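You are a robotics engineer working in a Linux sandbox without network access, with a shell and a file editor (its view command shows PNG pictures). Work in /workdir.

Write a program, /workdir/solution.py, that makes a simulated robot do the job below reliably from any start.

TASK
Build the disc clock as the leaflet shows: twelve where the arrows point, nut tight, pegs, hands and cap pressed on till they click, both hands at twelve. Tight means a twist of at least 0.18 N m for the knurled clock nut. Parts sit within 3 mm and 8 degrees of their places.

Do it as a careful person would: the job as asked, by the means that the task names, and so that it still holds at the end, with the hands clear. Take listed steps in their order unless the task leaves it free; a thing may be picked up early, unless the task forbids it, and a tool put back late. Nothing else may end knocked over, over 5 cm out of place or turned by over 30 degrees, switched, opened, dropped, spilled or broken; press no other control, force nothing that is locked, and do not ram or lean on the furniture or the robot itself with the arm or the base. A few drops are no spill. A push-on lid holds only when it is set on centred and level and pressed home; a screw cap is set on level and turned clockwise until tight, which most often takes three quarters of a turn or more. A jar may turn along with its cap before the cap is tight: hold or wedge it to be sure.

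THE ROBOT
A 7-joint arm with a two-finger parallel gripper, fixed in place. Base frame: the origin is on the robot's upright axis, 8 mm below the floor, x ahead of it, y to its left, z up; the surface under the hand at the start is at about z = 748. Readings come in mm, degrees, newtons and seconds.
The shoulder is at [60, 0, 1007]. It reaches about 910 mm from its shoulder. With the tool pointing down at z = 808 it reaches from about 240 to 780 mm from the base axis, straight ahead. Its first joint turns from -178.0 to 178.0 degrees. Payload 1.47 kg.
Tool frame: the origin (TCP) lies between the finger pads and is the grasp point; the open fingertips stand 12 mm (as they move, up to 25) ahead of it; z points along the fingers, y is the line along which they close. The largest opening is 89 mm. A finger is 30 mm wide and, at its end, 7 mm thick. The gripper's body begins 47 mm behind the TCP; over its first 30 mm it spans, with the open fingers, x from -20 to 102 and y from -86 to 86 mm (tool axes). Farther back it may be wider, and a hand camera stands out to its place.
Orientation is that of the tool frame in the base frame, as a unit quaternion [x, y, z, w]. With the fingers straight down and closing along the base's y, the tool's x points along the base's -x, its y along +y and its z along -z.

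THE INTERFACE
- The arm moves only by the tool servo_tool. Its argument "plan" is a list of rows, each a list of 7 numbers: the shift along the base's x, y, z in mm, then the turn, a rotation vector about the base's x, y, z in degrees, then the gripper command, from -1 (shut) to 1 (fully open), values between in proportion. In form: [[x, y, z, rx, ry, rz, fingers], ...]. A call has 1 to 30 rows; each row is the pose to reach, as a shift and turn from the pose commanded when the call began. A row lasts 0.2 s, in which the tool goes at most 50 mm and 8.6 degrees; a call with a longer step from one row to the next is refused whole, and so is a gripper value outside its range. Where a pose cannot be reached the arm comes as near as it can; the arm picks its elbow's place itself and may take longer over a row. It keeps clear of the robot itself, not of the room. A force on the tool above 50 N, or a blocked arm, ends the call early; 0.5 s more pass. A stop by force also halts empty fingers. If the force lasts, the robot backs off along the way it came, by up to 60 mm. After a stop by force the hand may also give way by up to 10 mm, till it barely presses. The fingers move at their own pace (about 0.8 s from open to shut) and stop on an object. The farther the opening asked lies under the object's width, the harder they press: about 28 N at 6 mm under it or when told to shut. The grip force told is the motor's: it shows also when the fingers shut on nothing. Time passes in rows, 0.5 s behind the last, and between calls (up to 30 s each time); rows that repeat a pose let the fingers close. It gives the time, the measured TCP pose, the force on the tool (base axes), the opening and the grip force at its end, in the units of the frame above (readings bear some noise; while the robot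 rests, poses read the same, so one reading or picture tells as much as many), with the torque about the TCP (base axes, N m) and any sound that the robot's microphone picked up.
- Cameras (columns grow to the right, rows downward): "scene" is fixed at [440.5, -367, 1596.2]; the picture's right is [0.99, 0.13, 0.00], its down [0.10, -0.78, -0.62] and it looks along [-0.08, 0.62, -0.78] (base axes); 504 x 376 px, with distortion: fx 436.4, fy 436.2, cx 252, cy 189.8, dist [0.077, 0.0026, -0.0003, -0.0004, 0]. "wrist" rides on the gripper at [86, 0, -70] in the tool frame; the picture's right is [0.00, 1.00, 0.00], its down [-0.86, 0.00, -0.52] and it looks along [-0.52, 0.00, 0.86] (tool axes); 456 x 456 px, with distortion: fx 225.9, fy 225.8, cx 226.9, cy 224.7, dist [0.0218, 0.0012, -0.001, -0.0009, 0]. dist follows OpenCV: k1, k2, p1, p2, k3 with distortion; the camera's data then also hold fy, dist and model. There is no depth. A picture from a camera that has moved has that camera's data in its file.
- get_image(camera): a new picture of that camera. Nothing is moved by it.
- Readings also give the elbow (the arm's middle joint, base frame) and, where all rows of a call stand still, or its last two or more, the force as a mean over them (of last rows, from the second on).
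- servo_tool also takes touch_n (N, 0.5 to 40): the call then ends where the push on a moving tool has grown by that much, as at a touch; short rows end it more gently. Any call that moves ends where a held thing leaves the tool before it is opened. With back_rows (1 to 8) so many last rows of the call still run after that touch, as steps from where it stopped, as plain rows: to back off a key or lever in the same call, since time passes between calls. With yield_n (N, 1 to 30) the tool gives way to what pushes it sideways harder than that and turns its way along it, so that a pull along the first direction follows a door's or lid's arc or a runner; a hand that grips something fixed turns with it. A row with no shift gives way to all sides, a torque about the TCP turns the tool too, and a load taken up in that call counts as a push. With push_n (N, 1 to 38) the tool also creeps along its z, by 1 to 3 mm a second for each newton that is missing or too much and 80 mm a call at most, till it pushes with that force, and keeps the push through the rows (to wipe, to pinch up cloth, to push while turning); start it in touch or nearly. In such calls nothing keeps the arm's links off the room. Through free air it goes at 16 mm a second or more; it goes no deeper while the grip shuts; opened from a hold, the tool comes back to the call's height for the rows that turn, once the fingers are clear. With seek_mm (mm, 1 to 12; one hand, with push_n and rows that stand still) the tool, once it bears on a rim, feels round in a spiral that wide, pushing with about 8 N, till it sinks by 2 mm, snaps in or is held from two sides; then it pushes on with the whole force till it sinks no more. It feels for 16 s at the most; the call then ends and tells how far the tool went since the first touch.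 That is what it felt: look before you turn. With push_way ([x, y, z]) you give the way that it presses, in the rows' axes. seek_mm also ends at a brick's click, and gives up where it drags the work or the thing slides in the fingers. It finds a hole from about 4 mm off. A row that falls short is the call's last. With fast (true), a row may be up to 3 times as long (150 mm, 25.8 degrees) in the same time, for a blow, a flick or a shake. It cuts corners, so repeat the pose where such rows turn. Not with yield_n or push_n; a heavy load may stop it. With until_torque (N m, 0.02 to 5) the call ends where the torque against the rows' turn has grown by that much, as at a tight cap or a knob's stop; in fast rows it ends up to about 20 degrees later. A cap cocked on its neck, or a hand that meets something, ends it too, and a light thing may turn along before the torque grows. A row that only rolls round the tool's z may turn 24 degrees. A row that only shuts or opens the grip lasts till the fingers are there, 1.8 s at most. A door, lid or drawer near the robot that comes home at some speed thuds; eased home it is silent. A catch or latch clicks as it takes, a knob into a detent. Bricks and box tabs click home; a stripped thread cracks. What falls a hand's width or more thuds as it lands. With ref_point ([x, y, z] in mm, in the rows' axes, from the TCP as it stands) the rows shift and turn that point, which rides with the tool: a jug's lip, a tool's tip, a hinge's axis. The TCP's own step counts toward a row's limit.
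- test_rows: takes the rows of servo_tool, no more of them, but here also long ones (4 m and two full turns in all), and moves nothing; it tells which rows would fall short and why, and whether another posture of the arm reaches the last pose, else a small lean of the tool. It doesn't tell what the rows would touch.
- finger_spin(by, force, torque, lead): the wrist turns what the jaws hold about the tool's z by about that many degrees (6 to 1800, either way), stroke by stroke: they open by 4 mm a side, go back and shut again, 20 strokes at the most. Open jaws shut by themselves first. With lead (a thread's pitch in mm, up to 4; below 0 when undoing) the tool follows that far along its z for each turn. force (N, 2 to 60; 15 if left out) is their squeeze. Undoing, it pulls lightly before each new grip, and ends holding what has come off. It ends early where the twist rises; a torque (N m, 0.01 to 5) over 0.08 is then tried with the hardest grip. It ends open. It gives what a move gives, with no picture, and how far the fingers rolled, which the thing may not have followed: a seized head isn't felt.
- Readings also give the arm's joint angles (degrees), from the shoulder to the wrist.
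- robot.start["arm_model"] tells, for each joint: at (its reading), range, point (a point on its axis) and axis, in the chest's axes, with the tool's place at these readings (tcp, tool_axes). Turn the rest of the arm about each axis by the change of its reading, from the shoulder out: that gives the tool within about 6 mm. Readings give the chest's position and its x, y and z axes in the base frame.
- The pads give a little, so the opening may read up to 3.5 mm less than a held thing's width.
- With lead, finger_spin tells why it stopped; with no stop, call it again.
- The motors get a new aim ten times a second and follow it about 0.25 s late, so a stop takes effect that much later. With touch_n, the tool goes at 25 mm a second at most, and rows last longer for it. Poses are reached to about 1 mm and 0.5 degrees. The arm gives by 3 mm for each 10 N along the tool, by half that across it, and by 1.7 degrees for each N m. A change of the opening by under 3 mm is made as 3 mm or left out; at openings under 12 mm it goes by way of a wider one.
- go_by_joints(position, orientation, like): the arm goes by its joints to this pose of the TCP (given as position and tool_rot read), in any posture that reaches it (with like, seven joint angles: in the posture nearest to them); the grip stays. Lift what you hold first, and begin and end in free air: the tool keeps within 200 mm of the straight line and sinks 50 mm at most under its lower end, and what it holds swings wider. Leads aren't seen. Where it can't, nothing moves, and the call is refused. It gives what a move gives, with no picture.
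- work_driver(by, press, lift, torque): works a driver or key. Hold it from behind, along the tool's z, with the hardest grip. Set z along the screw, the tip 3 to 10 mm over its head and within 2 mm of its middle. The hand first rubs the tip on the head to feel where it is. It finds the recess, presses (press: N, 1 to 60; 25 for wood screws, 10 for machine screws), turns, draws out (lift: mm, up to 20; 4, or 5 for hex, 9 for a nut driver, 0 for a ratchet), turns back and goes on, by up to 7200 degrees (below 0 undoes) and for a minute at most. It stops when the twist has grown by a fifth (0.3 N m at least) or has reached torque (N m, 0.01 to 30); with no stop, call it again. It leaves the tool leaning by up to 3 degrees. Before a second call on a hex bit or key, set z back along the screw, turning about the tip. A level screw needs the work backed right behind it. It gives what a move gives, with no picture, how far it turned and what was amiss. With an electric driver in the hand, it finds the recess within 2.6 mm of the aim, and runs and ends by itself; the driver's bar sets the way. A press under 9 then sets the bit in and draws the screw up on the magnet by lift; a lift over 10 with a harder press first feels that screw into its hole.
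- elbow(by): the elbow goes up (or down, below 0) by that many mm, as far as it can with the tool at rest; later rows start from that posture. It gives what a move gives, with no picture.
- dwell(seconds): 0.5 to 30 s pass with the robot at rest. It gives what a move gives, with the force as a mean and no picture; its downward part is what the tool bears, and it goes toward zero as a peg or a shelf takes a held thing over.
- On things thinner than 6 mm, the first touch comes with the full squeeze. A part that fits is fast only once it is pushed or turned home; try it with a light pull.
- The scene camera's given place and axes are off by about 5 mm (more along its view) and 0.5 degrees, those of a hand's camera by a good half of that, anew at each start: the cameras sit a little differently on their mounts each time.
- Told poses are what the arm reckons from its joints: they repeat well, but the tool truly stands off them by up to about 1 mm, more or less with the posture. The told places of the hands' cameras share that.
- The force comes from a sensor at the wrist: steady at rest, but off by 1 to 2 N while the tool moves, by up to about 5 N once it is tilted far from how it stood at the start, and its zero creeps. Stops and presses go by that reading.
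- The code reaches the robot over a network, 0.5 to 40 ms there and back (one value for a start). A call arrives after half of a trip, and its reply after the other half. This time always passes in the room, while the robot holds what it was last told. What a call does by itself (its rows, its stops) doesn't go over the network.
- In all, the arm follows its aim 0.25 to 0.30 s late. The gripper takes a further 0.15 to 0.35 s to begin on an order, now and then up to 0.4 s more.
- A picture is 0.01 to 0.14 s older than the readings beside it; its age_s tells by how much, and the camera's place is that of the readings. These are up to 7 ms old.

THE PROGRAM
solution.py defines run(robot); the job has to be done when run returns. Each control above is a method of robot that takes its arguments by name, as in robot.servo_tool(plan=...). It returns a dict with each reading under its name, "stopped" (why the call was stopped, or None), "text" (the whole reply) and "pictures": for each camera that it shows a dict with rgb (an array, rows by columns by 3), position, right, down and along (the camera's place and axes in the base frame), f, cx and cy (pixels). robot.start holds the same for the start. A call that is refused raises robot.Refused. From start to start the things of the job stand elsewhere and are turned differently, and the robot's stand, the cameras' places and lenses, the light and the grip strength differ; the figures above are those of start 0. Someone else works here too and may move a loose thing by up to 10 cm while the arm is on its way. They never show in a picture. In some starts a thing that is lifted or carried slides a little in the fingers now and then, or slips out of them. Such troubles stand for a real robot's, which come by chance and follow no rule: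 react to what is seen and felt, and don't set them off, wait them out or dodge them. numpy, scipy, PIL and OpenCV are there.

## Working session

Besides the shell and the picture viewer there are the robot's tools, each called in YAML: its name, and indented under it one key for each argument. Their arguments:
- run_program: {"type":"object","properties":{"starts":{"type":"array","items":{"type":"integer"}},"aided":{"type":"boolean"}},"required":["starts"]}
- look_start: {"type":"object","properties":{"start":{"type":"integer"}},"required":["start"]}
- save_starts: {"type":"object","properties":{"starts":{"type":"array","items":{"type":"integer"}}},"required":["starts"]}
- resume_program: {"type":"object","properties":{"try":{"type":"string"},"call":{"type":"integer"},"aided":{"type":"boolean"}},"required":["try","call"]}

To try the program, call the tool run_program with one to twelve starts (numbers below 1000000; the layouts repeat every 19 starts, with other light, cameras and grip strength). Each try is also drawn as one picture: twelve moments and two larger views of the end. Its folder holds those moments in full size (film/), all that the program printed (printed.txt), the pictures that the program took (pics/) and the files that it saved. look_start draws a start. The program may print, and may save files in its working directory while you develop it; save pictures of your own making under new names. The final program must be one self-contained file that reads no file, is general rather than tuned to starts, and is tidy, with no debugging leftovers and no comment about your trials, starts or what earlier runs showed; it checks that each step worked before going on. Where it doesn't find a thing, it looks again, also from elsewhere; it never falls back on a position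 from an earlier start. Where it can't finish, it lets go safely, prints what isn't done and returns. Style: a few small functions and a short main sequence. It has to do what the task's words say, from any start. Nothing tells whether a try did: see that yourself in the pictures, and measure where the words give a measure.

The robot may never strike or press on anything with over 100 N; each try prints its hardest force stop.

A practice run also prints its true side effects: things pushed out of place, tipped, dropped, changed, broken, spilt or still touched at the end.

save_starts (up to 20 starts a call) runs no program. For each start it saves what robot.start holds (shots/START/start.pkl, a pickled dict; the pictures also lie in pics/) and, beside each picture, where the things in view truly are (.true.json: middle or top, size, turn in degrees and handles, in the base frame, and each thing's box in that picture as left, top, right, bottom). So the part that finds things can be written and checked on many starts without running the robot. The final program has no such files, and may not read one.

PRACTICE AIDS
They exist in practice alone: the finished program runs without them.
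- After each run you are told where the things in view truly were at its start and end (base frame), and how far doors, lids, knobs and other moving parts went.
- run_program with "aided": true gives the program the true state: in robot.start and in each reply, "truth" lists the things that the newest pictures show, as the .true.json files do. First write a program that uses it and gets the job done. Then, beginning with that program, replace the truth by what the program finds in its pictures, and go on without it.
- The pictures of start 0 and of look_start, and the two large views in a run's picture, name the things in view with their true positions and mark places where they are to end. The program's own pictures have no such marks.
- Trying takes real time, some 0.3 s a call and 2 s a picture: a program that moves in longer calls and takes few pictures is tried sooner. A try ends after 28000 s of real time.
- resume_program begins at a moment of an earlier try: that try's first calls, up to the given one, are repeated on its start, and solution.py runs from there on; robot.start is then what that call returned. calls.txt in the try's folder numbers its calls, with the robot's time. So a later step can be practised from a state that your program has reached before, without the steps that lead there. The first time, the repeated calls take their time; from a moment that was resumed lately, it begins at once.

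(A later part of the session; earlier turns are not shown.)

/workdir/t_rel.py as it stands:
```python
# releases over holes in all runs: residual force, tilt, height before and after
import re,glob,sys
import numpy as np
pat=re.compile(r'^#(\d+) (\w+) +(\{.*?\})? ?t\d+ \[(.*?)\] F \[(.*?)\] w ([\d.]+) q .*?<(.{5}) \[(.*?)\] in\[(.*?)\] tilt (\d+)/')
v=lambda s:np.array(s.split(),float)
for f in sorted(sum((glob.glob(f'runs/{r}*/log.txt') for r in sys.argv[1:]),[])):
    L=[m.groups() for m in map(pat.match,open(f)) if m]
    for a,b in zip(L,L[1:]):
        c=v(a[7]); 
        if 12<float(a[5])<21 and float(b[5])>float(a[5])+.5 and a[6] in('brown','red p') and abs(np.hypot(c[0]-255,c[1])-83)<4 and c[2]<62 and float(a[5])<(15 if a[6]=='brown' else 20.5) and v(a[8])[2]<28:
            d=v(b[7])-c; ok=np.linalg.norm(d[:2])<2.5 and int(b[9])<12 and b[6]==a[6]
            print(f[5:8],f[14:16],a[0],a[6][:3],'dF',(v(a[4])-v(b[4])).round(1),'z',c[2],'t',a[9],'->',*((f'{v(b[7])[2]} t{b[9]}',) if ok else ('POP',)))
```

run_program:
  starts: [71,72,63,65,74,67,64,57]
  aided: true

```text
start 71: the program ran to its end; ended at 2748 s after 1504 calls; force stops 0; side effects: none; picture: runs/039_start71/film.png
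truly, at the start (base frame, mm): clock face middle [244.0, 445.0, 763.0], turned -50.0 degrees; brown centre disc middle [610.0, 187.0, 747.0], turned -44.0 degrees; small brown peg middle [389.0, 114.0, 737.0], turned 120.0 degrees; small brown peg middle [439.0, -47.0, 737.0], turned -175.0 degrees; small brown peg middle [484.0, -38.0, 745.0], turned -50.0 degrees; small brown peg middle [659.0, -115.0, 737.0], turned -114.0 degrees; small brown peg middle [455.0, 110.0, 739.0], turned 63.0 degrees; small brown peg middle [490.0, 32.0, 745.0], turned -50.0 degrees; small brown peg middle [522.0, -6.0, 745.0], turned -50.0 degrees; small brown peg middle [556.0, -90.0, 737.0], turned 102.0 degrees; large red peg middle [551.0, 240.0, 739.0], turned 127.0 degrees; large red peg middle [528.0, 64.0, 745.0], turned -50.0 degrees; large red peg middle [560.0, 26.0, 745.0], turned -50.0 degrees; large red peg middle [660.0, -30.0, 739.0], turned 32.0 degrees; knurled clock nut middle [564.0, 145.0, 748.0], turned -50.0 degrees; short blue hour hand middle [648.0, 82.0, 743.0], turned -56.0 degrees
truly, at the end (base frame, mm): clock face middle [407.0, 249.0, 768.0], turned -50.0 degrees; brown centre disc middle [407.0, 249.0, 779.0], turned -9.0 degrees; small brown peg middle [485.0, 221.0, 778.0], turned 86.0 degrees; small brown peg middle [436.0, 327.0, 778.0], turned 98.0 degrees; small brown peg middle [329.0, 278.0, 778.0], turned -6.0 degrees; small brown peg middle [393.0, 331.0, 778.0], turned 107.0 degrees; small brown peg middle [489.0, 263.0, 779.0], turned 146.0 degrees; small brown peg middle [378.0, 171.0, 779.0], turned -27.0 degrees; small brown peg middle [325.0, 235.0, 779.0], turned -11.0 degrees; small brown peg middle [421.0, 167.0, 778.0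], turned 63.0 degrees; large red peg middle [460.0, 185.0, 779.0], turned 128.0 degrees; large red peg middle [343.0, 196.0, 779.0], turned -26.0 degrees; large red peg middle [354.0, 313.0, 779.0], turned 0.0 degrees; large red peg middle [471.0, 302.0, 779.0], turned -112.0 degrees; short blue hour hand middle [550.0, 89.0, 736.0], turned -43.0 degrees; long green minute hand middle [679.0, 63.0, 748.0], turned -50.0 degrees
Stopped, as the hour hand cannot be taken where it lies. Not mounted: hour hand, minute hand, cap.

start 72: the program ran to its end; ended at 3067 s after 1627 calls; force stops 0; side effects: none; picture: runs/039_start72/film.png
truly, at the start (base frame, mm): clock face middle [456.0, 174.0, 768.0], turned -87.0 degrees; brown centre disc middle [585.0, -259.0, 753.0], turned -90.0 degrees; small brown peg middle [331.0, -226.0, 743.0], turned 91.0 degrees; small brown peg middle [354.0, -306.0, 750.0], turned -87.0 degrees; small brown peg middle [319.0, -388.0, 743.0], turned 132.0 degrees; small brown peg middle [519.0, -460.0, 743.0], turned 27.0 degrees; small brown peg middle [401.0, -254.0, 750.0], turned -87.0 degrees; small brown peg middle [403.0, -304.0, 750.0], turned -87.0 degrees; small brown peg middle [406.0, -354.0, 750.0], turned -87.0 degrees; small brown peg middle [408.0, -404.0, 750.0], turned -87.0 degrees; large red peg middle [451.0, -252.0, 750.0], turned -87.0 degrees; large red peg middle [490.0, -280.0, 745.0], turned 158.0 degrees; large red peg middle [456.0, -352.0, 750.0], turned -87.0 degrees; large red peg middle [343.0, -491.0, 745.0], turned -77.0 degrees; knurled clock nut middle [530.0, -258.0, 754.0], turned -87.0 degrees; short blue hour hand middle [578.0, -356.0, 749.0], turned -96.0 degrees
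truly, at the end (base frame, mm): clock face middle [467.0, -81.0, 774.0], turned -88.0 degrees; brown centre disc middle [468.0, -81.0, 784.0], turned -75.0 degrees; small brown peg middle [541.0, -119.0, 784.0], turned -108.0 degrees; small brown peg middle [397.0, -125.0, 784.0], turned -59.0 degrees; small brown peg middle [512.0, -151.0, 784.0], turned 83.0 degrees; small brown peg middle [537.0, -37.0, 784.0], turned -111.0 degrees; small brown peg middle [429.0, -155.0, 784.0], turned -78.0 degrees; small brown peg middle [506.0, -7.0, 784.0], turned -46.0 degrees; small brown peg middle [394.0, -43.0, 784.0], turned -51.0 degrees; small brown peg middle [423.0, -11.0, 784.0], turned -44.0 degrees; large red peg middle [550.0, -78.0, 784.0], turned -66.0 degrees; large red peg middle [471.0, -164.0, 784.0], turned 140.0 degrees; large red peg middle [384.0, -84.0, 784.0], turned -54.0 degrees; large red peg middle [464.0, 2.0, 784.0], turned -11.0 degrees; knurled clock nut middle [468.0, -81.0, 791.0], turned -99.0 degrees; short blue hour hand middle [488.0, -80.0, 800.0], turned -86.0 degrees

start 63: the program ran to its end; ended at 2179 s after 1338 calls; force stops 0; side effects: none; picture: runs/039_start63/film.png
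truly, at the start (base frame, mm): clock face middle [121.0, 515.0, 779.0], turned -39.0 degrees; brown centre disc middle [533.0, 334.0, 764.0], turned -39.0 degrees; small brown peg middle [327.0, 183.0, 754.0], turned -85.0 degrees; small brown peg middle [393.0, 88.0, 754.0], turned -94.0 degrees; small brown peg middle [430.0, 56.0, 754.0], turned -159.0 degrees; small brown peg middle [506.0, 26.0, 754.0], turned -42.0 degrees; small brown peg middle [251.0, 232.0, 754.0], turned 101.0 degrees; small brown peg middle [444.0, 159.0, 762.0], turned -39.0 degrees; small brown peg middle [483.0, 128.0, 762.0], turned -39.0 degrees; small brown peg middle [573.0, 96.0, 754.0], turned -173.0 degrees; large red peg middle [422.0, 294.0, 756.0], turned 110.0 degrees; large red peg middle [475.0, 198.0, 762.0], turned -39.0 degrees; large red peg middle [528.0, 209.0, 756.0], turned -32.0 degrees; large red peg middle [633.0, 120.0, 756.0], turned -3.0 degrees; knurled clock nut middle [494.0, 285.0, 765.0], turned -39.0 degrees; short blue hour hand middle [587.0, 238.0, 759.0], turned -42.0 degrees
truly, at the end (base frame, mm): clock face middle [320.0, 355.0, 785.0], turned -39.0 degrees; brown centre disc middle [320.0, 355.0, 795.0], turned -16.0 degrees; small brown peg middle [397.0, 384.0, 795.0], turned -38.0 degrees; small brown peg middle [333.0, 437.0, 795.0], turned -70.0 degrees; small brown peg middle [349.0, 277.0, 795.0], turned -148.0 degrees; small brown peg middle [306.0, 273.0, 795.0], turned -60.0 degrees; small brown peg middle [401.0, 342.0, 795.0], turned -58.0 degrees; small brown peg middle [242.0, 325.0, 795.0], turned 4.0 degrees; small brown peg middle [396.0, 306.0, 754.0], turned 24.0 degrees; small brown peg middle [290.0, 432.0, 795.0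], turned -46.0 degrees; large red peg middle [267.0, 291.0, 795.0], turned 126.0 degrees; large red peg middle [372.0, 419.0, 795.0], turned -14.0 degrees; large red peg middle [384.0, 302.0, 795.0], turned -30.0 degrees; large red peg middle [255.0, 407.0, 795.0], turned 50.0 degrees; knurled clock nut middle [319.0, 355.0, 802.0], turned -29.0 degrees; short blue hour hand middle [587.0, 238.0, 759.0], turned -42.0 degrees
Stopped, as no brown peg is to be seen. Not mounted: brown peg, hour hand, minute hand, cap.

start 65: the program ran to its end; ended at 1513 s after 795 calls; force stops 0; side effects: none; picture: runs/039_start65/film.png
truly, at the start (base frame, mm): clock face middle [202.0, 519.0, 771.0], turned -44.0 degrees; brown centre disc middle [597.0, 303.0, 756.0], turned -44.0 degrees; small brown peg middle [378.0, 155.0, 746.0], turned -110.0 degrees; small brown peg middle [458.0, 101.0, 753.0], turned -44.0 degrees; small brown peg middle [431.0, 41.0, 746.0], turned -145.0 degrees; small brown peg middle [603.0, -14.0, 746.0], turned -66.0 degrees; small brown peg middle [328.0, 190.0, 746.0], turned 137.0 degrees; small brown peg middle [493.0, 137.0, 753.0], turned -44.0 degrees; small brown peg middle [529.0, 102.0, 753.0], turned -44.0 degrees; small brown peg middle [605.0, 56.0, 746.0], turned 93.0 degrees; large red peg middle [426.0, 248.0, 748.0], turned 180.0 degrees; large red peg middle [528.0, 173.0, 753.0], turned -44.0 degrees; large red peg middle [592.0, 160.0, 748.0], turned -16.0 degrees; large red peg middle [672.0, 93.0, 748.0], turned -178.0 degrees; knurled clock nut middle [553.0, 258.0, 757.0], turned -44.0 degrees; short blue hour hand middle [645.0, 207.0, 751.0], turned -46.0 degrees
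truly, at the end (base frame, mm): clock face middle [385.0, 342.0, 777.0], turned -44.0 degrees; brown centre disc middle [386.0, 342.0, 787.0], turned -24.0 degrees; small brown peg middle [466.0, 322.0, 787.0], turned -41.0 degrees; small brown peg middle [306.0, 319.0, 787.0], turned -10.0 degrees; small brown peg middle [405.0, 423.0, 787.0], turned -52.0 degrees; small brown peg middle [362.0, 422.0, 787.0], turned -44.0 degrees; small brown peg middle [465.0, 365.0, 787.0], turned -69.0 degrees; small brown peg middle [366.0, 262.0, 787.0], turned -18.0 degrees; small brown peg middle [456.0, 276.0, 746.0], turned 88.0 degrees; small brown peg middle [409.0, 262.0, 787.0], turned -81.0 degrees; large red peg middle [326.0, 400.0, 787.0], turned -81.0 degrees; large red peg middle [443.0, 402.0, 787.0], turned 159.0 degrees; large red peg middle [445.0, 285.0, 787.0], turned -25.0 degrees; large red peg middle [328.0, 282.0, 787.0], turned -148.0 degrees; knurled clock nut middle [386.0, 342.0, 794.0], turned -63.0 degrees; short blue hour hand middle [645.0, 207.0, 751.0], turned -46.0 degrees
Stopped, as the brown peg cannot be taken where it lies. Not mounted: brown peg, hour hand, minute hand, cap.

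start 74: the program ran to its end; ended at 1793 s after 1113 calls; force stops 1, the hardest at 67 N; side effects: clock peg4 on the floor; picture: runs/039_start74/film.png
truly, at the start (base frame, mm): clock face middle [458.0, 173.0, 765.0], turned -91.0 degrees; brown centre disc middle [561.0, -266.0, 749.0], turned -94.0 degrees; small brown peg middle [266.0, -241.0, 739.0], turned -157.0 degrees; small brown peg middle [285.0, -376.0, 739.0], turned 68.0 degrees; small brown peg middle [324.0, -350.0, 747.0], turned -91.0 degrees; small brown peg middle [292.0, -461.0, 739.0], turned 122.0 degrees; small brown peg middle [376.0, -251.0, 747.0], turned -91.0 degrees; small brown peg middle [375.0, -301.0, 747.0], turned -91.0 degrees; small brown peg middle [374.0, -351.0, 747.0], turned -91.0 degrees; small brown peg middle [327.0, -497.0, 739.0], turned -174.0 degrees; large red peg middle [426.0, -251.0, 747.0], turned -91.0 degrees; large red peg middle [425.0, -301.0, 747.0], turned -91.0 degrees; large red peg middle [458.0, -364.0, 742.0], turned 74.0 degrees; large red peg middle [371.0, -455.0, 742.0], turned -12.0 degrees; knurled clock nut middle [505.0, -263.0, 750.0], turned -91.0 degrees; short blue hour hand middle [534.0, -365.0, 745.0], turned -92.0 degrees
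truly, at the end (base frame, mm): clock face middle [454.0, -82.0, 770.0], turned -93.0 degrees; brown centre disc middle [454.0, -83.0, 781.0], turned -89.0 degrees; small brown peg middle [523.0, -128.0, 781.0], turned 40.0 degrees; small brown peg middle [491.0, -158.0, 782.0], turned 51.0 degrees; small brown peg middle [528.0, -45.0, 781.0], turned 48.0 degrees; small brown peg middle [500.0, -13.0, 780.0], turned -44.0 degrees; small brown peg middle [380.0, -119.0, 780.0], turned -65.0 degrees; small brown peg middle [385.0, -37.0, 781.0], turned -57.0 degrees; small brown peg middle [408.0, -152.0, 780.0], turned 7.0 degrees; large red peg middle [537.0, -88.0, 781.0], turned -71.0 degrees; large red peg middle [449.0, -165.0, 781.0], turned -68.0 degrees; large red peg middle [371.0, -77.0, 782.0], turned 57.0 degrees; large red peg middle [459.0, 1.0, 781.0], turned 44.0 degrees; knurled clock nut middle [454.0, -82.0, 788.0], turned -88.0 degrees; short blue hour hand middle [534.0, -365.0, 745.0], turned -92.0 degrees; long green minute hand middle [538.0, -400.0, 750.0], turned -91.0 degrees
Stopped, as the force on the tool passed its limit at 67 N (the readings are from after the stop); the commanded pose is now the measured one. Not mounted: brown peg, hour hand, minute hand, cap.

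start 67: the program ran to its end; ended at 1754 s after 928 calls; force stops 0; side effects: none; picture: runs/039_start67/film.png
truly, at the start (base frame, mm): clock face middle [438.0, 202.0, 778.0], turned -85.0 degrees; brown centre disc middle [588.0, -228.0, 762.0], turned -90.0 degrees; small brown peg middle [330.0, -89.0, 752.0], turned 150.0 degrees; small brown peg middle [294.0, -143.0, 752.0], turned -152.0 degrees; small brown peg middle [290.0, -281.0, 752.0], turned 10.0 degrees; small brown peg middle [330.0, -458.0, 752.0], turned -44.0 degrees; small brown peg middle [398.0, -228.0, 760.0], turned -85.0 degrees; small brown peg middle [402.0, -278.0, 760.0], turned -85.0 degrees; small brown peg middle [406.0, -328.0, 760.0], turned -85.0 degrees; small brown peg middle [569.0, -430.0, 752.0], turned -23.0 degrees; large red peg middle [447.0, -224.0, 760.0], turned -85.0 degrees; large red peg middle [490.0, -264.0, 754.0], turned -40.0 degrees; large red peg middle [456.0, -323.0, 760.0], turned -85.0 degrees; large red peg middle [494.0, -366.0, 754.0], turned -109.0 degrees; knurled clock nut middle [527.0, -227.0, 763.0], turned -85.0 degrees; short blue hour hand middle [584.0, -328.0, 755.0], turned -87.0 degrees
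truly, at the end (base frame, mm): clock face middle [458.0, -52.0, 783.0], turned -86.0 degrees; brown centre disc middle [458.0, -52.0, 794.0], turned -65.0 degrees; small brown peg middle [533.0, -88.0, 793.0], turned -106.0 degrees; small brown peg middle [504.0, -121.0, 793.0], turned 47.0 degrees; small brown peg middle [527.0, -6.0, 793.0], turned 60.0 degrees; small brown peg middle [495.0, 23.0, 793.0], turned 56.0 degrees; small brown peg middle [389.0, -98.0, 793.0], turned -74.0 degrees; small brown peg middle [384.0, -15.0, 793.0], turned -42.0 degrees; small brown peg middle [412.0, 17.0, 793.0], turned -34.0 degrees; small brown peg middle [421.0, -126.0, 793.0], turned 88.0 degrees; large red peg middle [541.0, -46.0, 793.0], turned -64.0 degrees; large red peg middle [464.0, -135.0, 793.0], turned -53.0 degrees; large red peg middle [375.0, -57.0, 793.0], turned -51.0 degrees; large red peg middle [452.0, 31.0, 793.0], turned -104.0 degrees; knurled clock nut middle [458.0, -52.0, 801.0], turned -76.0 degrees; short blue hour hand middle [478.0, -50.0, 810.0], turned -84.0 degrees

start 64: the program ran to its end; ended at 1713 s after 933 calls; force stops 0; side effects: none; picture: runs/039_start64/film.png
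truly, at the start (base frame, mm): clock face middle [217.0, 533.0, 767.0], turned -43.0 degrees; brown centre disc middle [609.0, 327.0, 752.0], turned -41.0 degrees; small brown peg middle [367.0, 221.0, 742.0], turned -11.0 degrees; small brown peg middle [457.0, 86.0, 742.0], turned -59.0 degrees; small brown peg middle [515.0, 83.0, 749.0], turned -43.0 degrees; small brown peg middle [656.0, 22.0, 742.0], turned -97.0 degrees; small brown peg middle [476.0, 188.0, 749.0], turned -43.0 degrees; small brown peg middle [513.0, 154.0, 749.0], turned -43.0 degrees; small brown peg middle [550.0, 120.0, 749.0], turned -43.0 degrees; small brown peg middle [718.0, 122.0, 742.0], turned -84.0 degrees; large red peg middle [539.0, 244.0, 744.0], turned -90.0 degrees; large red peg middle [547.0, 190.0, 749.0], turned -43.0 degrees; large red peg middle [624.0, 175.0, 744.0], turned -140.0 degrees; large red peg middle [665.0, 149.0, 747.0], turned -150.0 degrees; knurled clock nut middle [572.0, 275.0, 753.0], turned -43.0 degrees; short blue hour hand middle [655.0, 232.0, 752.0], turned -43.0 degrees
truly, at the end (base frame, mm): clock face middle [403.0, 358.0, 773.0], turned -44.0 degrees; brown centre disc middle [403.0, 359.0, 783.0], turned 100.0 degrees; small brown peg middle [483.0, 381.0, 783.0], turned -62.0 degrees; small brown peg middle [483.0, 338.0, 783.0], turned -120.0 degrees; small brown peg middle [322.0, 379.0, 783.0], turned 0.0 degrees; small brown peg middle [425.0, 278.0, 783.0], turned -86.0 degrees; small brown peg middle [380.0, 438.0, 783.0], turned -21.0 degrees; small brown peg middle [382.0, 278.0, 783.0], turned -13.0 degrees; small brown peg middle [323.0, 336.0, 783.0], turned -3.0 degrees; small brown peg middle [423.0, 439.0,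 783.0], turned -73.0 degrees; large red peg middle [462.0, 300.0, 783.0], turned -103.0 degrees; large red peg middle [345.0, 299.0, 783.0], turned -8.0 degrees; large red peg middle [343.0, 416.0, 783.0], turned -130.0 degrees; large red peg middle [461.0, 418.0, 783.0], turned 136.0 degrees; knurled clock nut middle [403.0, 358.0, 790.0], turned -34.0 degrees; short blue hour hand middle [418.0, 372.0, 799.0], turned -46.0 degrees

start 57: the program ran to its end; ended at 1700 s after 902 calls; force stops 0; side effects: none; picture: runs/039_start57/film.png
truly, at the start (base frame, mm): clock face middle [201.0, 506.0, 776.0], turned -47.0 degrees; brown centre disc middle [584.0, 269.0, 761.0], turned -47.0 degrees; small brown peg middle [289.0, 213.0, 751.0], turned -179.0 degrees; small brown peg middle [408.0, 55.0, 751.0], turned -122.0 degrees; small brown peg middle [469.0, 38.0, 759.0], turned -47.0 degrees; small brown peg middle [662.0, -16.0, 751.0], turned -26.0 degrees; small brown peg middle [378.0, 131.0, 751.0], turned 135.0 degrees; small brown peg middle [471.0, 109.0, 759.0], turned -47.0 degrees; small brown peg middle [506.0, 72.0, 759.0], turned -47.0 degrees; small brown peg middle [659.0, 44.0, 751.0], turned 107.0 degrees; large red peg middle [474.0, 179.0, 759.0], turned -47.0 degrees; large red peg middle [549.0, 160.0, 754.0], turned -48.0 degrees; large red peg middle [542.0, 107.0, 759.0], turned -47.0 degrees; large red peg middle [603.0, 45.0, 753.0], turned -176.0 degrees; knurled clock nut middle [538.0, 226.0, 762.0], turned -47.0 degrees; short blue hour hand middle [619.0, 177.0, 761.0], turned -47.0 degrees
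truly, at the end (base frame, mm): clock face middle [375.0, 320.0, 782.0], turned -48.0 degrees; brown centre disc middle [375.0, 320.0, 792.0], turned -30.0 degrees; small brown peg middle [456.0, 338.0, 792.0], turned -16.0 degrees; small brown peg middle [400.0, 399.0, 792.0], turned -34.0 degrees; small brown peg middle [296.0, 346.0, 792.0], turned 5.0 degrees; small brown peg middle [357.0, 401.0, 792.0], turned -66.0 degrees; small brown peg middle [454.0, 295.0, 792.0], turned -138.0 degrees; small brown peg middle [349.0, 241.0, 792.0], turned -22.0 degrees; small brown peg middle [294.0, 303.0, 792.0], turned -8.0 degrees; small brown peg middle [392.0, 239.0, 792.0], turned -71.0 degrees; large red peg middle [431.0, 259.0, 792.0], turned -45.0 degrees; large red peg middle [436.0, 376.0, 792.0], turned 142.0 degrees; large red peg middle [313.0, 264.0, 792.0], turned -18.0 degrees; large red peg middle [319.0, 382.0, 792.0], turned -74.0 degrees; knurled clock nut middle [375.0, 320.0, 799.0], turned -45.0 degrees; short blue hour hand middle [389.0, 335.0, 809.0], turned -43.0 degrees
```

```bash
cd /workdir && ./T 039 | cut -c1-1500; python t_rel.py 039 | grep -c . ; python t_rel.py 039 | grep POP
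```

```text
## 039_start57: survey mount_face cen0@70 nut0@108 red12@167 red3@220 red6@256 red9@292 bro1@327 bro2@386 bro11@459 bro4@533 bro10@587 bro5@646 bro7@684 bro8@722 hou0@761 min0@808 cap0@853 END call 902 cpu 52 real 2154 
## 039_start63: survey mount_face cen0@88 nut0@126 red12@185 red3@224 red6@263 red9@297 bro1@331 bro2@389 bro11@447 bro4@520 bro10@594 bro5@648 bro7@719 bro8@757 !brown peg slipped out#771 !!! TROUBLE no brown peg is to be seen#832 !!! TROUBLE no brown peg is to be seen#916 !!! TROUBLE no brown peg is to be seen#1000 !!! TROUBLE no brown peg is to be seen#1084 !!! TROUBLE no brown peg is to be seen#1168 !!! TROUBLE no brown peg is to be seen#1252 !!! TROUBLE no brown peg is to be seen#1336 END call 1338 cpu 177 real 2432 
## 039_start64: survey mount_face cen0@70 nut0@110 red12@169 red3@240 red6@275 red9@312 bro1@348 bro2@445 bro11@519 bro4@574 bro10@628 bro5@665 bro7@704 bro8@740 hou0@777 min0@828 cap0@855 !cap is not where it was#869 END call 933 cpu 65 real 2227 
## 039_start65: survey mount_face cen0@89 nut0@127 red12@186 red3@259 red6@293 red9@329 bro1@367 bro2@428 bro11@481 bro4@536 bro10@592 bro5@647 bro7@684 bro8@720 !brown peg slipped out#734 !brown peg cannot be taken where it lies#753 !brown peg cannot be taken where it lies#759 !brown peg cannot be taken where it lies#766 !brown peg cannot be taken where it lies#773 !brown peg cannot be taken where it lies#780 !brown peg cannot be taken where it lies#787 !brown peg cannot be taken where it lies#793 END call 795 cpu 66 real 1793 
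## 039_start67: survey mount_face cen0@68 nut0@117 red12@181 red3@216 red6@251 red9@290 bro1@327 bro2@386 bro11@445 bro4@500 bro10@556 bro5@628 bro7@666 bro8@704 hou0@740 min0@803 cap0@847 !cap is not where it was#860 END call 928 cpu 55 real 2248 
## 039_start71: survey mount_face cen0@69 !centre disc slipped out#87 nut0@138 !nut slipped out#155 red12@228 red3@302 red6@338 red9@376 bro1@411 bro2@507 bro11@564 bro4@635 bro10@689 bro5@747 bro7@782 bro8@818 hou0@855 !hour hand cannot be set upright#955 !hour hand cannot be set upright#1054 !hour hand cannot be set upright#1155 !hour hand cannot be set upright#1254 !hour hand cannot be set upright#1352 !hour hand slipped out#1440 !hour hand cannot be taken where it lies#1490 !hour hand cannot be taken where it lies#1502 END call 1504 cpu 109 real 3056 
## 039_start72: survey mount_face cen0@70 nut0@112 red12@171 red3@204 red6@239 red9@273 bro1@310 bro2@386 bro11@441 bro4@497 bro10@532 bro5@568 bro7@607 bro8@644 hou0@680 !hour hand cannot be set upright#788 !hour hand cannot be set upright#892 !hour hand cannot be set upright#1003 !hour hand cannot be set upright#1106 !hour hand cannot be set upright#1213 !hour hand cannot be set upright#1318 !hour hand cannot be set upright#1430 min0@1529 cap0@1575 END call 1627 cpu 83 real 3523 
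## 039_start74: survey mount_face cen0@68 !centre disc slipped out#86 nut0@137 red12@196 red3@230 red6@269 red9@303 bro1@339 bro2@392 bro11@447 bro4@499 !brown peg is not where it was#508 bro10@578 bro5@615 bro7@651 bro8@686 !brown peg is not where it was#713 !!! TROUBLE no brown peg is to be seen#780 !!! TROUBLE no brown peg is to be seen#835 !!! TROUBLE no brown peg is to be seen#890 !!! TROUBLE no brown peg is to be seen#945 !!! TROUBLE no brown peg is to be seen#1000 !!! TROUBLE no brown peg is to be seen#1055 !force on the tool passed its limit at 67 N (the readings are from after the stop); the commanded pose is now the measured one#1111 END call 1113 cpu 137 real 2126 
94
039 74 704 bro dF [-0.2 -0.3  0.1] z 56.2 t 1 -> POP
```

```bash
cd /workdir && cat P; ./P 039_start63 757 775 | cut -c1-260; echo; ./P 039_start65 720 737 | cut -c1-260; echo; ./P 039_start74 692 708 | cut -c1-260
```

```text
#!/bin/bash
# compact per-call details
./D $1 $2 $3 300 | sed 's/ t[0-9]* \[/ [/; s/ q \[[^]]*\]//; s/{like[^}]*}//; s/<[a-z ]*\[/<[/; s/ in\[[^]]*\]//; s/, yield_n: 1/y/; s/push_n: /p/; s/touch_n: /t/; s/\[ /[/g; s/\. / /g;s/ \]/]/g; s/tilt /t/' | cut -c1-150
#757 {9, p1, push_way: [-0.1, -0.3, -1.0]} [213.2 -73.1 82] F [0.2 -0.5 0.9] w 0.0 <[213.5 -72.5 48.8] t0/0> 
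 press 19 CLICK [0.8 -2.8 -7.5] <[213.5 -72.5 48.8] t0/0>
=== mount [(brown peg, 8)] call 757 cpu 47 real 1821
#758 {2} [213.2 -73.7 105.9] F [-0 -0.8 -0.1] w 0.0 <[213.5 -72.5 48.8] t0/0> 
#759 {3} [213.3 -73.3 106.8] F [-0.2 -0.8 0] w 88.7 <[213.5 -72.5 48.8] t0/0> 
#760 go_by  [506.9 -65.7 72.8] F [0.1 -0.8 -0.4] w 88.7 <[524.8 -75 15.8] t0/0> 
#761 image
#762 go_by  [537.2 -56.9 73] F [-0.2 -0.2 0] w 88.7 <[524.8 -75 15.8] t0/0> 
#763 image
#764 go_by  [540.9 -89.1 73.1] F [0 -0.5 -0.3] w 88.7 <[524.8 -75 15.8] t0/0> 
#765 image
examined brown peg [525.5 -74.9 17.5] t0 y30 m1.01 <[-0.7 -0.1 0.8] t0> im 765
#766 {3} [540.8 -89.1 73] F [0 -0.4 -0.3] w 25.5 <[524.8 -75 15.8] t0/0> 
#767 go_by  [525.3 -75.2 69.7] F [0.3 -1 -0.3] w 25.5 <[524.8 -75 15.8] t0/0> 
#768 {9, t5} [525.4 -74.7 38] F [0.1 -0.6 -0.2] w 25.5 <[524.8 -75 15.8] t0/0> 
#769 {3} [525.4 -74.7 38] F [0 -0.6 -0.1] w 13.9 <[524.8 -75 15.8] t0/0> 
picked sc1.16 o12 lean0 w13.9 at [-0.1 0 20.5] <[-0.6 -0.2 0.8] t0>
#770 {2} [525.3 -75 63.4] F [0.5 -0.8 -0.1] w 13.9 <[525.4 -75.8 40.8] t0/0> 
#771 go_by  [333.8 -12.6 112.3] F [-8.8 2.7 2.2] w 0.0 <[338.6 -1.4 48.8] t0/1> stopped: the held thing left the tool
!!! TROUBLE the brown peg slipped out call 771
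#772 {3} [349.7 -17.2 109.5] F [0 -0.9 -0.2] w 88.7 <[338.6 -1.4 48.8] t0/0> 
#773 go_by  [256.7 -136.4 152.4] F [-0.3 -0.6 -0.2] w 88.7 
#774 image
#775 go_by  [256.2 43.8 197.7] F [0.1 -0.9 -0.5] w 88.7 

#720 {9, p1, push_way: [-0.2, -0.2, -1.0]} [213.7 -74 81.8] F [-0.1 -0.5 1] w 0.0 <[213.9 -72.3 48.6] t0/0> stops so far: 1
 press 13 CLICK [0 -2.2 -6.5] <[213.9 -72.3 48.6] t0/0>
=== mount [(brown peg, 8)] call 720 cpu 51 real 1701
#721 {2} [214.3 -74.1 106.7] F [0.3 -0 -0.2] w 0.0 <[213.9 -72.3 48.6] t0/0> stops so far: 1
#722 {3} [214.2 -74.3 106.7] F [0.1 -0.4 -0.2] w 88.8 <[213.9 -72.3 48.6] t0/0> stops so far: 1
#723 go_by  [540.9 -89.7 72.7] F [0.2 -0.2 -0.4] w 88.8 <[525 -75.5 14.6] t0/0> stops so far: 1
#724 image
#725 go_by  [537 -57.9 73.1] F [0.1 -0.3 -0.2] w 88.8 <[525 -75.5 14.6] t0/0> stops so far: 1
#726 image
#727 go_by  [505.8 -66.2 73.2] F [0.1 -0.1 -0.2] w 88.8 <[525 -75.5 14.6] t0/0> stops so far: 1
#728 image
examined brown peg [524.9 -75.4 17.4] t0 y33 m0.93 <[0.1 -0.1 -0.3] t0> im 728
#729 {3} [505.9 -66.1 73.3] F [0.2 -0.2 -0.3] w 26.1 <[525 -75.5 14.6] t0/0> stops so far: 1
#730 go_by  [525.1 -75 69.5] F [0.1 -0.1 -0.3] w 26.1 <[525 -75.5 14.6] t0/0> stops so far: 1
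#731 {9, t5} [524.9 -75.1 37.7] F [0.1 -0.1 -0.3] w 26.1 <[525 -75.5 14.6] t0/0> stops so far: 1
#732 {3} [524.7 -75.1 37.7] F [0.1 -0.1 -0.2] w 13.5 <[524.3 -74.8 15.6] t0/0> stops so far: 1
picked sc1.16 o12 lean0 w13.5 at [-0.2 -0 20.3] <[-0.3 0.5 0.7] t0>
#733 {2} [524.8 -75 62.3] F [0.3 -0.1 -0.3] w 13.5 <[524.3 -74.8 39.6] t0/0> stops so far: 1
#734 go_by  [299.3 -17.8 120.5] F [-8.6 2.5 4] w 0.0 <[327.7 -42.5 48.6] t0/1> stops so far: 1 | stopped: the held thing left the tool
!!! TROUBLE the brown peg slipped out call 734
#735 {3} [297.1 -15.9 121.1] F [0.1 -0.1 -0.3] w 88.8 <[255.9 -0.5 55.6] t0/1> stops so far: 1
#736 go_by  [255.4 -168.2 143.6] F [-0 -0 -0.3] w 88.8 stops so far: 1
#737 image

#692 image
#693 go_by  [509.1 -111.2 73.3] F [0.6 0.1 -0.1] w 88.9 <[525.5 -125.9 15.2] t0/0> 
#694 image
examined brown peg [525.1 -125.3 17.8] t0 y79 m0.90 <[0.4 -0.6 -0.1] t0> im 694
#695 {3} [509.3 -111.1 73.3] F [0.5 0 0.1] w 25.7 <[525.5 -125.9 15.2] t0/0> 
#696 go_by  [525.1 -124.6 70.4] F [0.8 -0.3 -0] w 25.7 <[525.5 -125.9 15.2] t0/0> 
#697 {10, t5} [525.4 -126.4 38] F [1.2 -0.2 -0.1] w 25.7 <[525.5 -125.9 15.2] t0/0> 
#698 {3} [525.3 -126.5 38] F [1 0 0.2] w 14.0 <[525.5 -125.9 15.2] t1/0> 
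picked sc1.15 o12 lean0 w14.0 at [0.4 -0 20.2] <[-0.2 0.3 -0.1] t1>
#699 {2} [525.4 -125.7 63.5] F [0.8 0.1 0.2] w 13.7 <[526.5 -125.9 41.2] t1/0> 
#700 go_by  [182.9 -40.2 149.5] F [1 -0.4 0.3] w 13.7 <[183.1 -39.2 127.2] t1/0> 
#701 {5} [182.5 -40 99.3] F [1.1 -0.1 -0.1] w 13.7 <[183.1 -39.2 77.2] t1/0> 
#702 image
 fit find_hole hole [0.1 -0.1 -0] m0.92
 fit insert brown peg [0 0 -0.] m0.51
#703 {6} [182.7 -41.7 85.4] F [1 -0.2 0.3] w 13.7 <[183.1 -41.2 63.2] t1/0> 
#704 {28, t2} [183.4 -40.7 78.8] F [0.7 -0.2 0.4] w 13.7 <[183.1 -40.2 56.2] t1/0> TOUCH15
 slide () [183.3 -40.4 47.1] <[-0.3 0.1 0.1] t1>
#705 {3} [183.4 -40.7 78.8] F [0.9 0.1 0.3] w 21.4 <[212.6 -70.8 49.2] t0/0> heard: thud, thud
let go brown peg [183.4 -40.3 58.6] t0 y139 m1.00 <[29.2 -30.5 -6.9] t0>
#706 {2} [183.4 -41.4 104.1] F [0.6 0.1 0.1] w 21.4 <[212.6 -70.8 49.2] t0/0> heard: thud
#707 {3} [183.4 -41.4 104.1] F [0.7 0 -0] w 88.9 <[212.6 -70.8 49.2] t0/0> 
#708 go_by  [162.3 -43.8 113.6] F [1 0 -0.2] w 88.9 <[172.4 1.6 49.2] t0/0> 
```

```bash
cd /workdir; ls dev; python t_rel.py 039 | cut -c5- | awk '{printf "%s | ", $0} NR%2==0{print ""}' | sed 's/  */ /g'
```

```text
base.py
e1.py
e2.py
e3.py
hook.py
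kin.py
spy.py
x0.py
x1.py
x2.py
x3.py
y1.py
y2.py
y3.py
y4.py
y5.py
y6.py
57 202 red dF [ 0.1 -0.3 0.9] z 55.7 t 0 -> 56.7 t0 | 57 237 red dF [0.2 0.2 0.3] z 56.7 t 0 -> 56.7 t2 | 
57 274 red dF [0.1 0.3 0.4] z 55.7 t 1 -> 56.7 t2 | 57 310 red dF [0. 0.4 0.2] z 53.7 t 0 -> 53.7 t0 | 
57 367 bro dF [0.1 0. 0.4] z 55.7 t 1 -> 56.7 t1 | 57 441 bro dF [0.2 0.5 0.1] z 56.7 t 0 -> 56.7 t0 | 
57 514 bro dF [-0.1 0.2 0.9] z 55.7 t 1 -> 56.7 t1 | 57 570 bro dF [-0.2 0.2 0.1] z 54.7 t 0 -> 54.7 t0 | 
57 626 bro dF [0.2 0.1 0.2] z 56.7 t 2 -> 56.7 t2 | 57 664 bro dF [0. 0. 0.7] z 55.7 t 2 -> 56.7 t2 | 
57 702 bro dF [-0.3 0. 0.1] z 56.7 t 0 -> 56.7 t0 | 57 740 bro dF [0. 0. 0.3] z 56.7 t 0 -> 56.7 t0 | 
63 205 red dF [0. 0.3 0.4] z 55.8 t 0 -> 56.8 t0 | 63 243 red dF [-0.1 0. 0.7] z 55.8 t 1 -> 56.8 t1 | 
63 280 red dF [-0.1 0.1 0.3] z 54.8 t 0 -> 54.8 t0 | 63 314 red dF [-0.3 0.1 0.7] z 54.8 t 1 -> 54.8 t1 | 
63 370 bro dF [ 0.1 -0.1 0.4] z 55.8 t 1 -> 56.8 t1 | 63 427 bro dF [-0.2 -0.4 0.8] z 55.8 t 1 -> 56.8 t1 | 
63 502 bro dF [-0.1 0.5 0.2] z 54.8 t 0 -> 56.8 t1 | 63 575 bro dF [-0.1 0. 0.8] z 55.8 t 0 -> 56.8 t1 | 
63 631 bro dF [-0.1 0.3 0.3] z 53.8 t 1 -> 53.8 t1 | 63 701 bro dF [-0.1 -0.2 0.9] z 55.8 t 0 -> 56.8 t0 | 
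63 737 bro dF [0. 0.3 0.5] z 55.8 t 1 -> 56.8 t1 | 64 221 red dF [ 0.2 -0.2 0.8] z 54.4 t 0 -> 56.4 t1 | 
64 258 red dF [-0.4 0.1 0.3] z 53.4 t 2 -> 53.4 t2 | 64 293 red dF [0.2 0.2 0.7] z 55.4 t 0 -> 56.4 t1 | 
64 330 red dF [0. 0.1 1.1] z 54.4 t 1 -> 56.4 t1 | 64 427 bro dF [-0.1 0.2 0.6] z 54.4 t 1 -> 56.4 t1 | 
64 499 bro dF [-0.3 -0.1 0.4] z 55.4 t 1 -> 56.4 t1 | 64 555 bro dF [0.2 0. 0.6] z 54.4 t 1 -> 56.4 t1 | 
64 610 bro dF [0.1 0.3 0.2] z 55.4 t 0 -> 56.4 t1 | 64 646 bro dF [ 1. -0.3 0.7] z 55.4 t 1 -> 56.4 t2 | 
64 684 bro dF [-0.1 0.3 0.7] z 55.4 t 0 -> 56.4 t0 | 64 722 bro dF [-0.2 -0.2 0.2] z 55.4 t 1 -> 56.4 t1 | 
64 758 bro dF [-0.3 0.3 0.4] z 55.4 t 0 -> 56.4 t0 | 65 241 red dF [0.1 0.3 0.5] z 54.6 t 0 -> 56.6 t1 | 
65 276 red dF [ 0. 0.1 -0.2] z 55.6 t 0 -> 55.6 t0 | 65 310 red dF [-0.1 -0.3 0.3] z 55.6 t 0 -> 56.6 t0 | 
65 349 red dF [0. 0.1 0.4] z 54.6 t 0 -> 54.6 t0 | 65 409 bro dF [-0.3 -0.1 0.8] z 55.6 t 1 -> 56.6 t1 | 
65 463 bro dF [0. 0.3 0.7] z 54.6 t 2 -> 56.6 t3 | 65 517 bro dF [0.1 0.1 0.9] z 54.6 t 0 -> 56.6 t1 | 
65 573 bro dF [ 0.6 -0.3 0.2] z 55.6 t 0 -> 56.6 t1 | 65 627 bro dF [-0.3 0. 0.2] z 55.6 t 0 -> 56.6 t0 | 
65 665 bro dF [-0.3 -0.4 1. ] z 55.6 t 1 -> 56.6 t1 | 65 702 bro dF [0. 0.1 0. ] z 55.6 t 0 -> 56.6 t0 | 
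67 198 red dF [ 0.2 -0.2 0. ] z 55.0 t 0 -> 55.0 t0 | 67 233 red dF [-0.6 0. 0.6] z 54.0 t 2 -> 56.0 t2 | 
67 270 red dF [-0.2 0. 0.5] z 56.0 t 1 -> 56.0 t2 | 67 307 red dF [-0.1 -0.1 0.9] z 55.0 t 1 -> 56.0 t1 | 
67 366 bro dF [0.2 0.3 0.3] z 56.0 t 1 -> 56.0 t1 | 67 425 bro dF [ 0.2 0.7 -0.1] z 56.0 t 1 -> 56.0 t1 | 
67 480 bro dF [0.4 0. 0.1] z 56.0 t 0 -> 56.0 t0 | 67 536 bro dF [ 0.8 -0.1 0.3] z 56.0 t 0 -> 56.0 t0 | 
67 610 bro dF [0.2 0.2 0.4] z 55.0 t 0 -> 56.0 t0 | 67 646 bro dF [-0.1 0.2 0.9] z 55.0 t 0 -> 56.0 t0 | 
67 684 bro dF [0.6 0.7 0. ] z 56.0 t 2 -> 56.0 t2 | 67 722 bro dF [ 0.6 -0.1 0.3] z 56.0 t 1 -> 56.0 t0 | 
71 283 red dF [ 0.1 -0.2 0.9] z 54.9 t 0 -> 55.9 t0 | 71 320 red dF [0. 0.2 0.8] z 54.9 t 0 -> 55.9 t1 | 
71 356 red dF [0.1 0.1 1.2] z 54.9 t 1 -> 55.9 t1 | 71 394 red dF [-0.1 0. -0.3] z 55.9 t 1 -> 55.9 t2 | 
71 490 bro dF [0.2 0.3 0.2] z 53.9 t 2 -> 53.9 t2 | 71 544 bro dF [ 0.4 -0.1 0.5] z 55.9 t 0 -> 55.9 t0 | 
71 617 bro dF [0.2 0. 1. ] z 54.9 t 0 -> 55.9 t0 | 71 671 bro dF [0.8 0. 0.5] z 55.9 t 0 -> 55.9 t0 | 
71 729 bro dF [-0.1 0.1 0.8] z 54.9 t 0 -> 55.9 t1 | 71 765 bro dF [-0.1 -0.1 0.5] z 54.9 t 0 -> 55.9 t0 | 
71 800 bro dF [ 0.1 -0.1 0. ] z 55.9 t 2 -> 55.9 t3 | 71 836 bro dF [0.2 0.3 0.9] z 54.9 t 1 -> 55.9 t1 | 
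72 186 red dF [-0.1 0.4 0.2] z 55.4 t 0 -> 55.4 t0 | 72 221 red dF [-0.2 0.1 1.1] z 54.4 t 0 -> 56.4 t1 | 
72 256 red dF [ 0.1 -0.1 0. ] z 55.4 t 1 -> 55.4 t1 | 72 291 red dF [0.1 0.1 0.7] z 55.4 t 0 -> 56.4 t0 | 
72 366 bro dF [-0.1 0. 1. ] z 55.4 t 0 -> 56.4 t1 | 72 422 bro dF [-0.6 0.1 0.5] z 56.4 t 1 -> 56.4 t1 | 
72 479 bro dF [-0.1 0.1 -0.2] z 53.4 t 0 -> 53.4 t0 | 72 514 bro dF [-0.2 0.1 0.4] z 55.4 t 0 -> 55.4 t1 | 
72 550 bro dF [0.1 0.2 0.8] z 54.4 t 0 -> 56.4 t0 | 72 587 bro dF [ 0. -0.2 1.2] z 55.4 t 1 -> 56.4 t1 | 
72 625 bro dF [-0.2 0.4 0.7] z 54.4 t 0 -> 56.4 t1 | 72 662 bro dF [-0.3 0.1 -0.3] z 55.4 t 0 -> 55.4 t0 | 
74 213 red dF [ 0.2 -0.3 0.6] z 55.2 t 0 -> 55.2 t0 | 74 249 red dF [-0.6 -0.3 0.3] z 56.2 t 1 -> 56.2 t1 | 
74 286 red dF [-0.4 0. -0.4] z 55.2 t 2 -> 55.2 t2 | 74 321 red dF [0.1 0.2 0.6] z 55.2 t 0 -> 56.2 t1 | 
74 374 bro dF [-0.3 0.3 0.7] z 55.2 t 1 -> 56.2 t2 | 74 427 bro dF [0. 0.1 0.2] z 56.2 t 1 -> 56.2 t1 | 
74 482 bro dF [-0.1 0. -0.2] z 55.2 t 3 -> 55.2 t3 | 74 558 bro dF [-0.1 -0.1 0.6] z 56.2 t 0 -> 56.2 t0 | 
74 596 bro dF [-0.6 -0.2 0.3] z 56.2 t 1 -> 56.2 t1 | 74 633 bro dF [-0.5 -0.1 0.5] z 56.2 t 3 -> 56.2 t3 | 
74 669 bro dF [-0.1 0.7 0.8] z 54.2 t 3 -> 54.2 t3 | 74 704 bro dF [-0.2 -0.3 0.1] z 56.2 t 1 -> POP | 
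```

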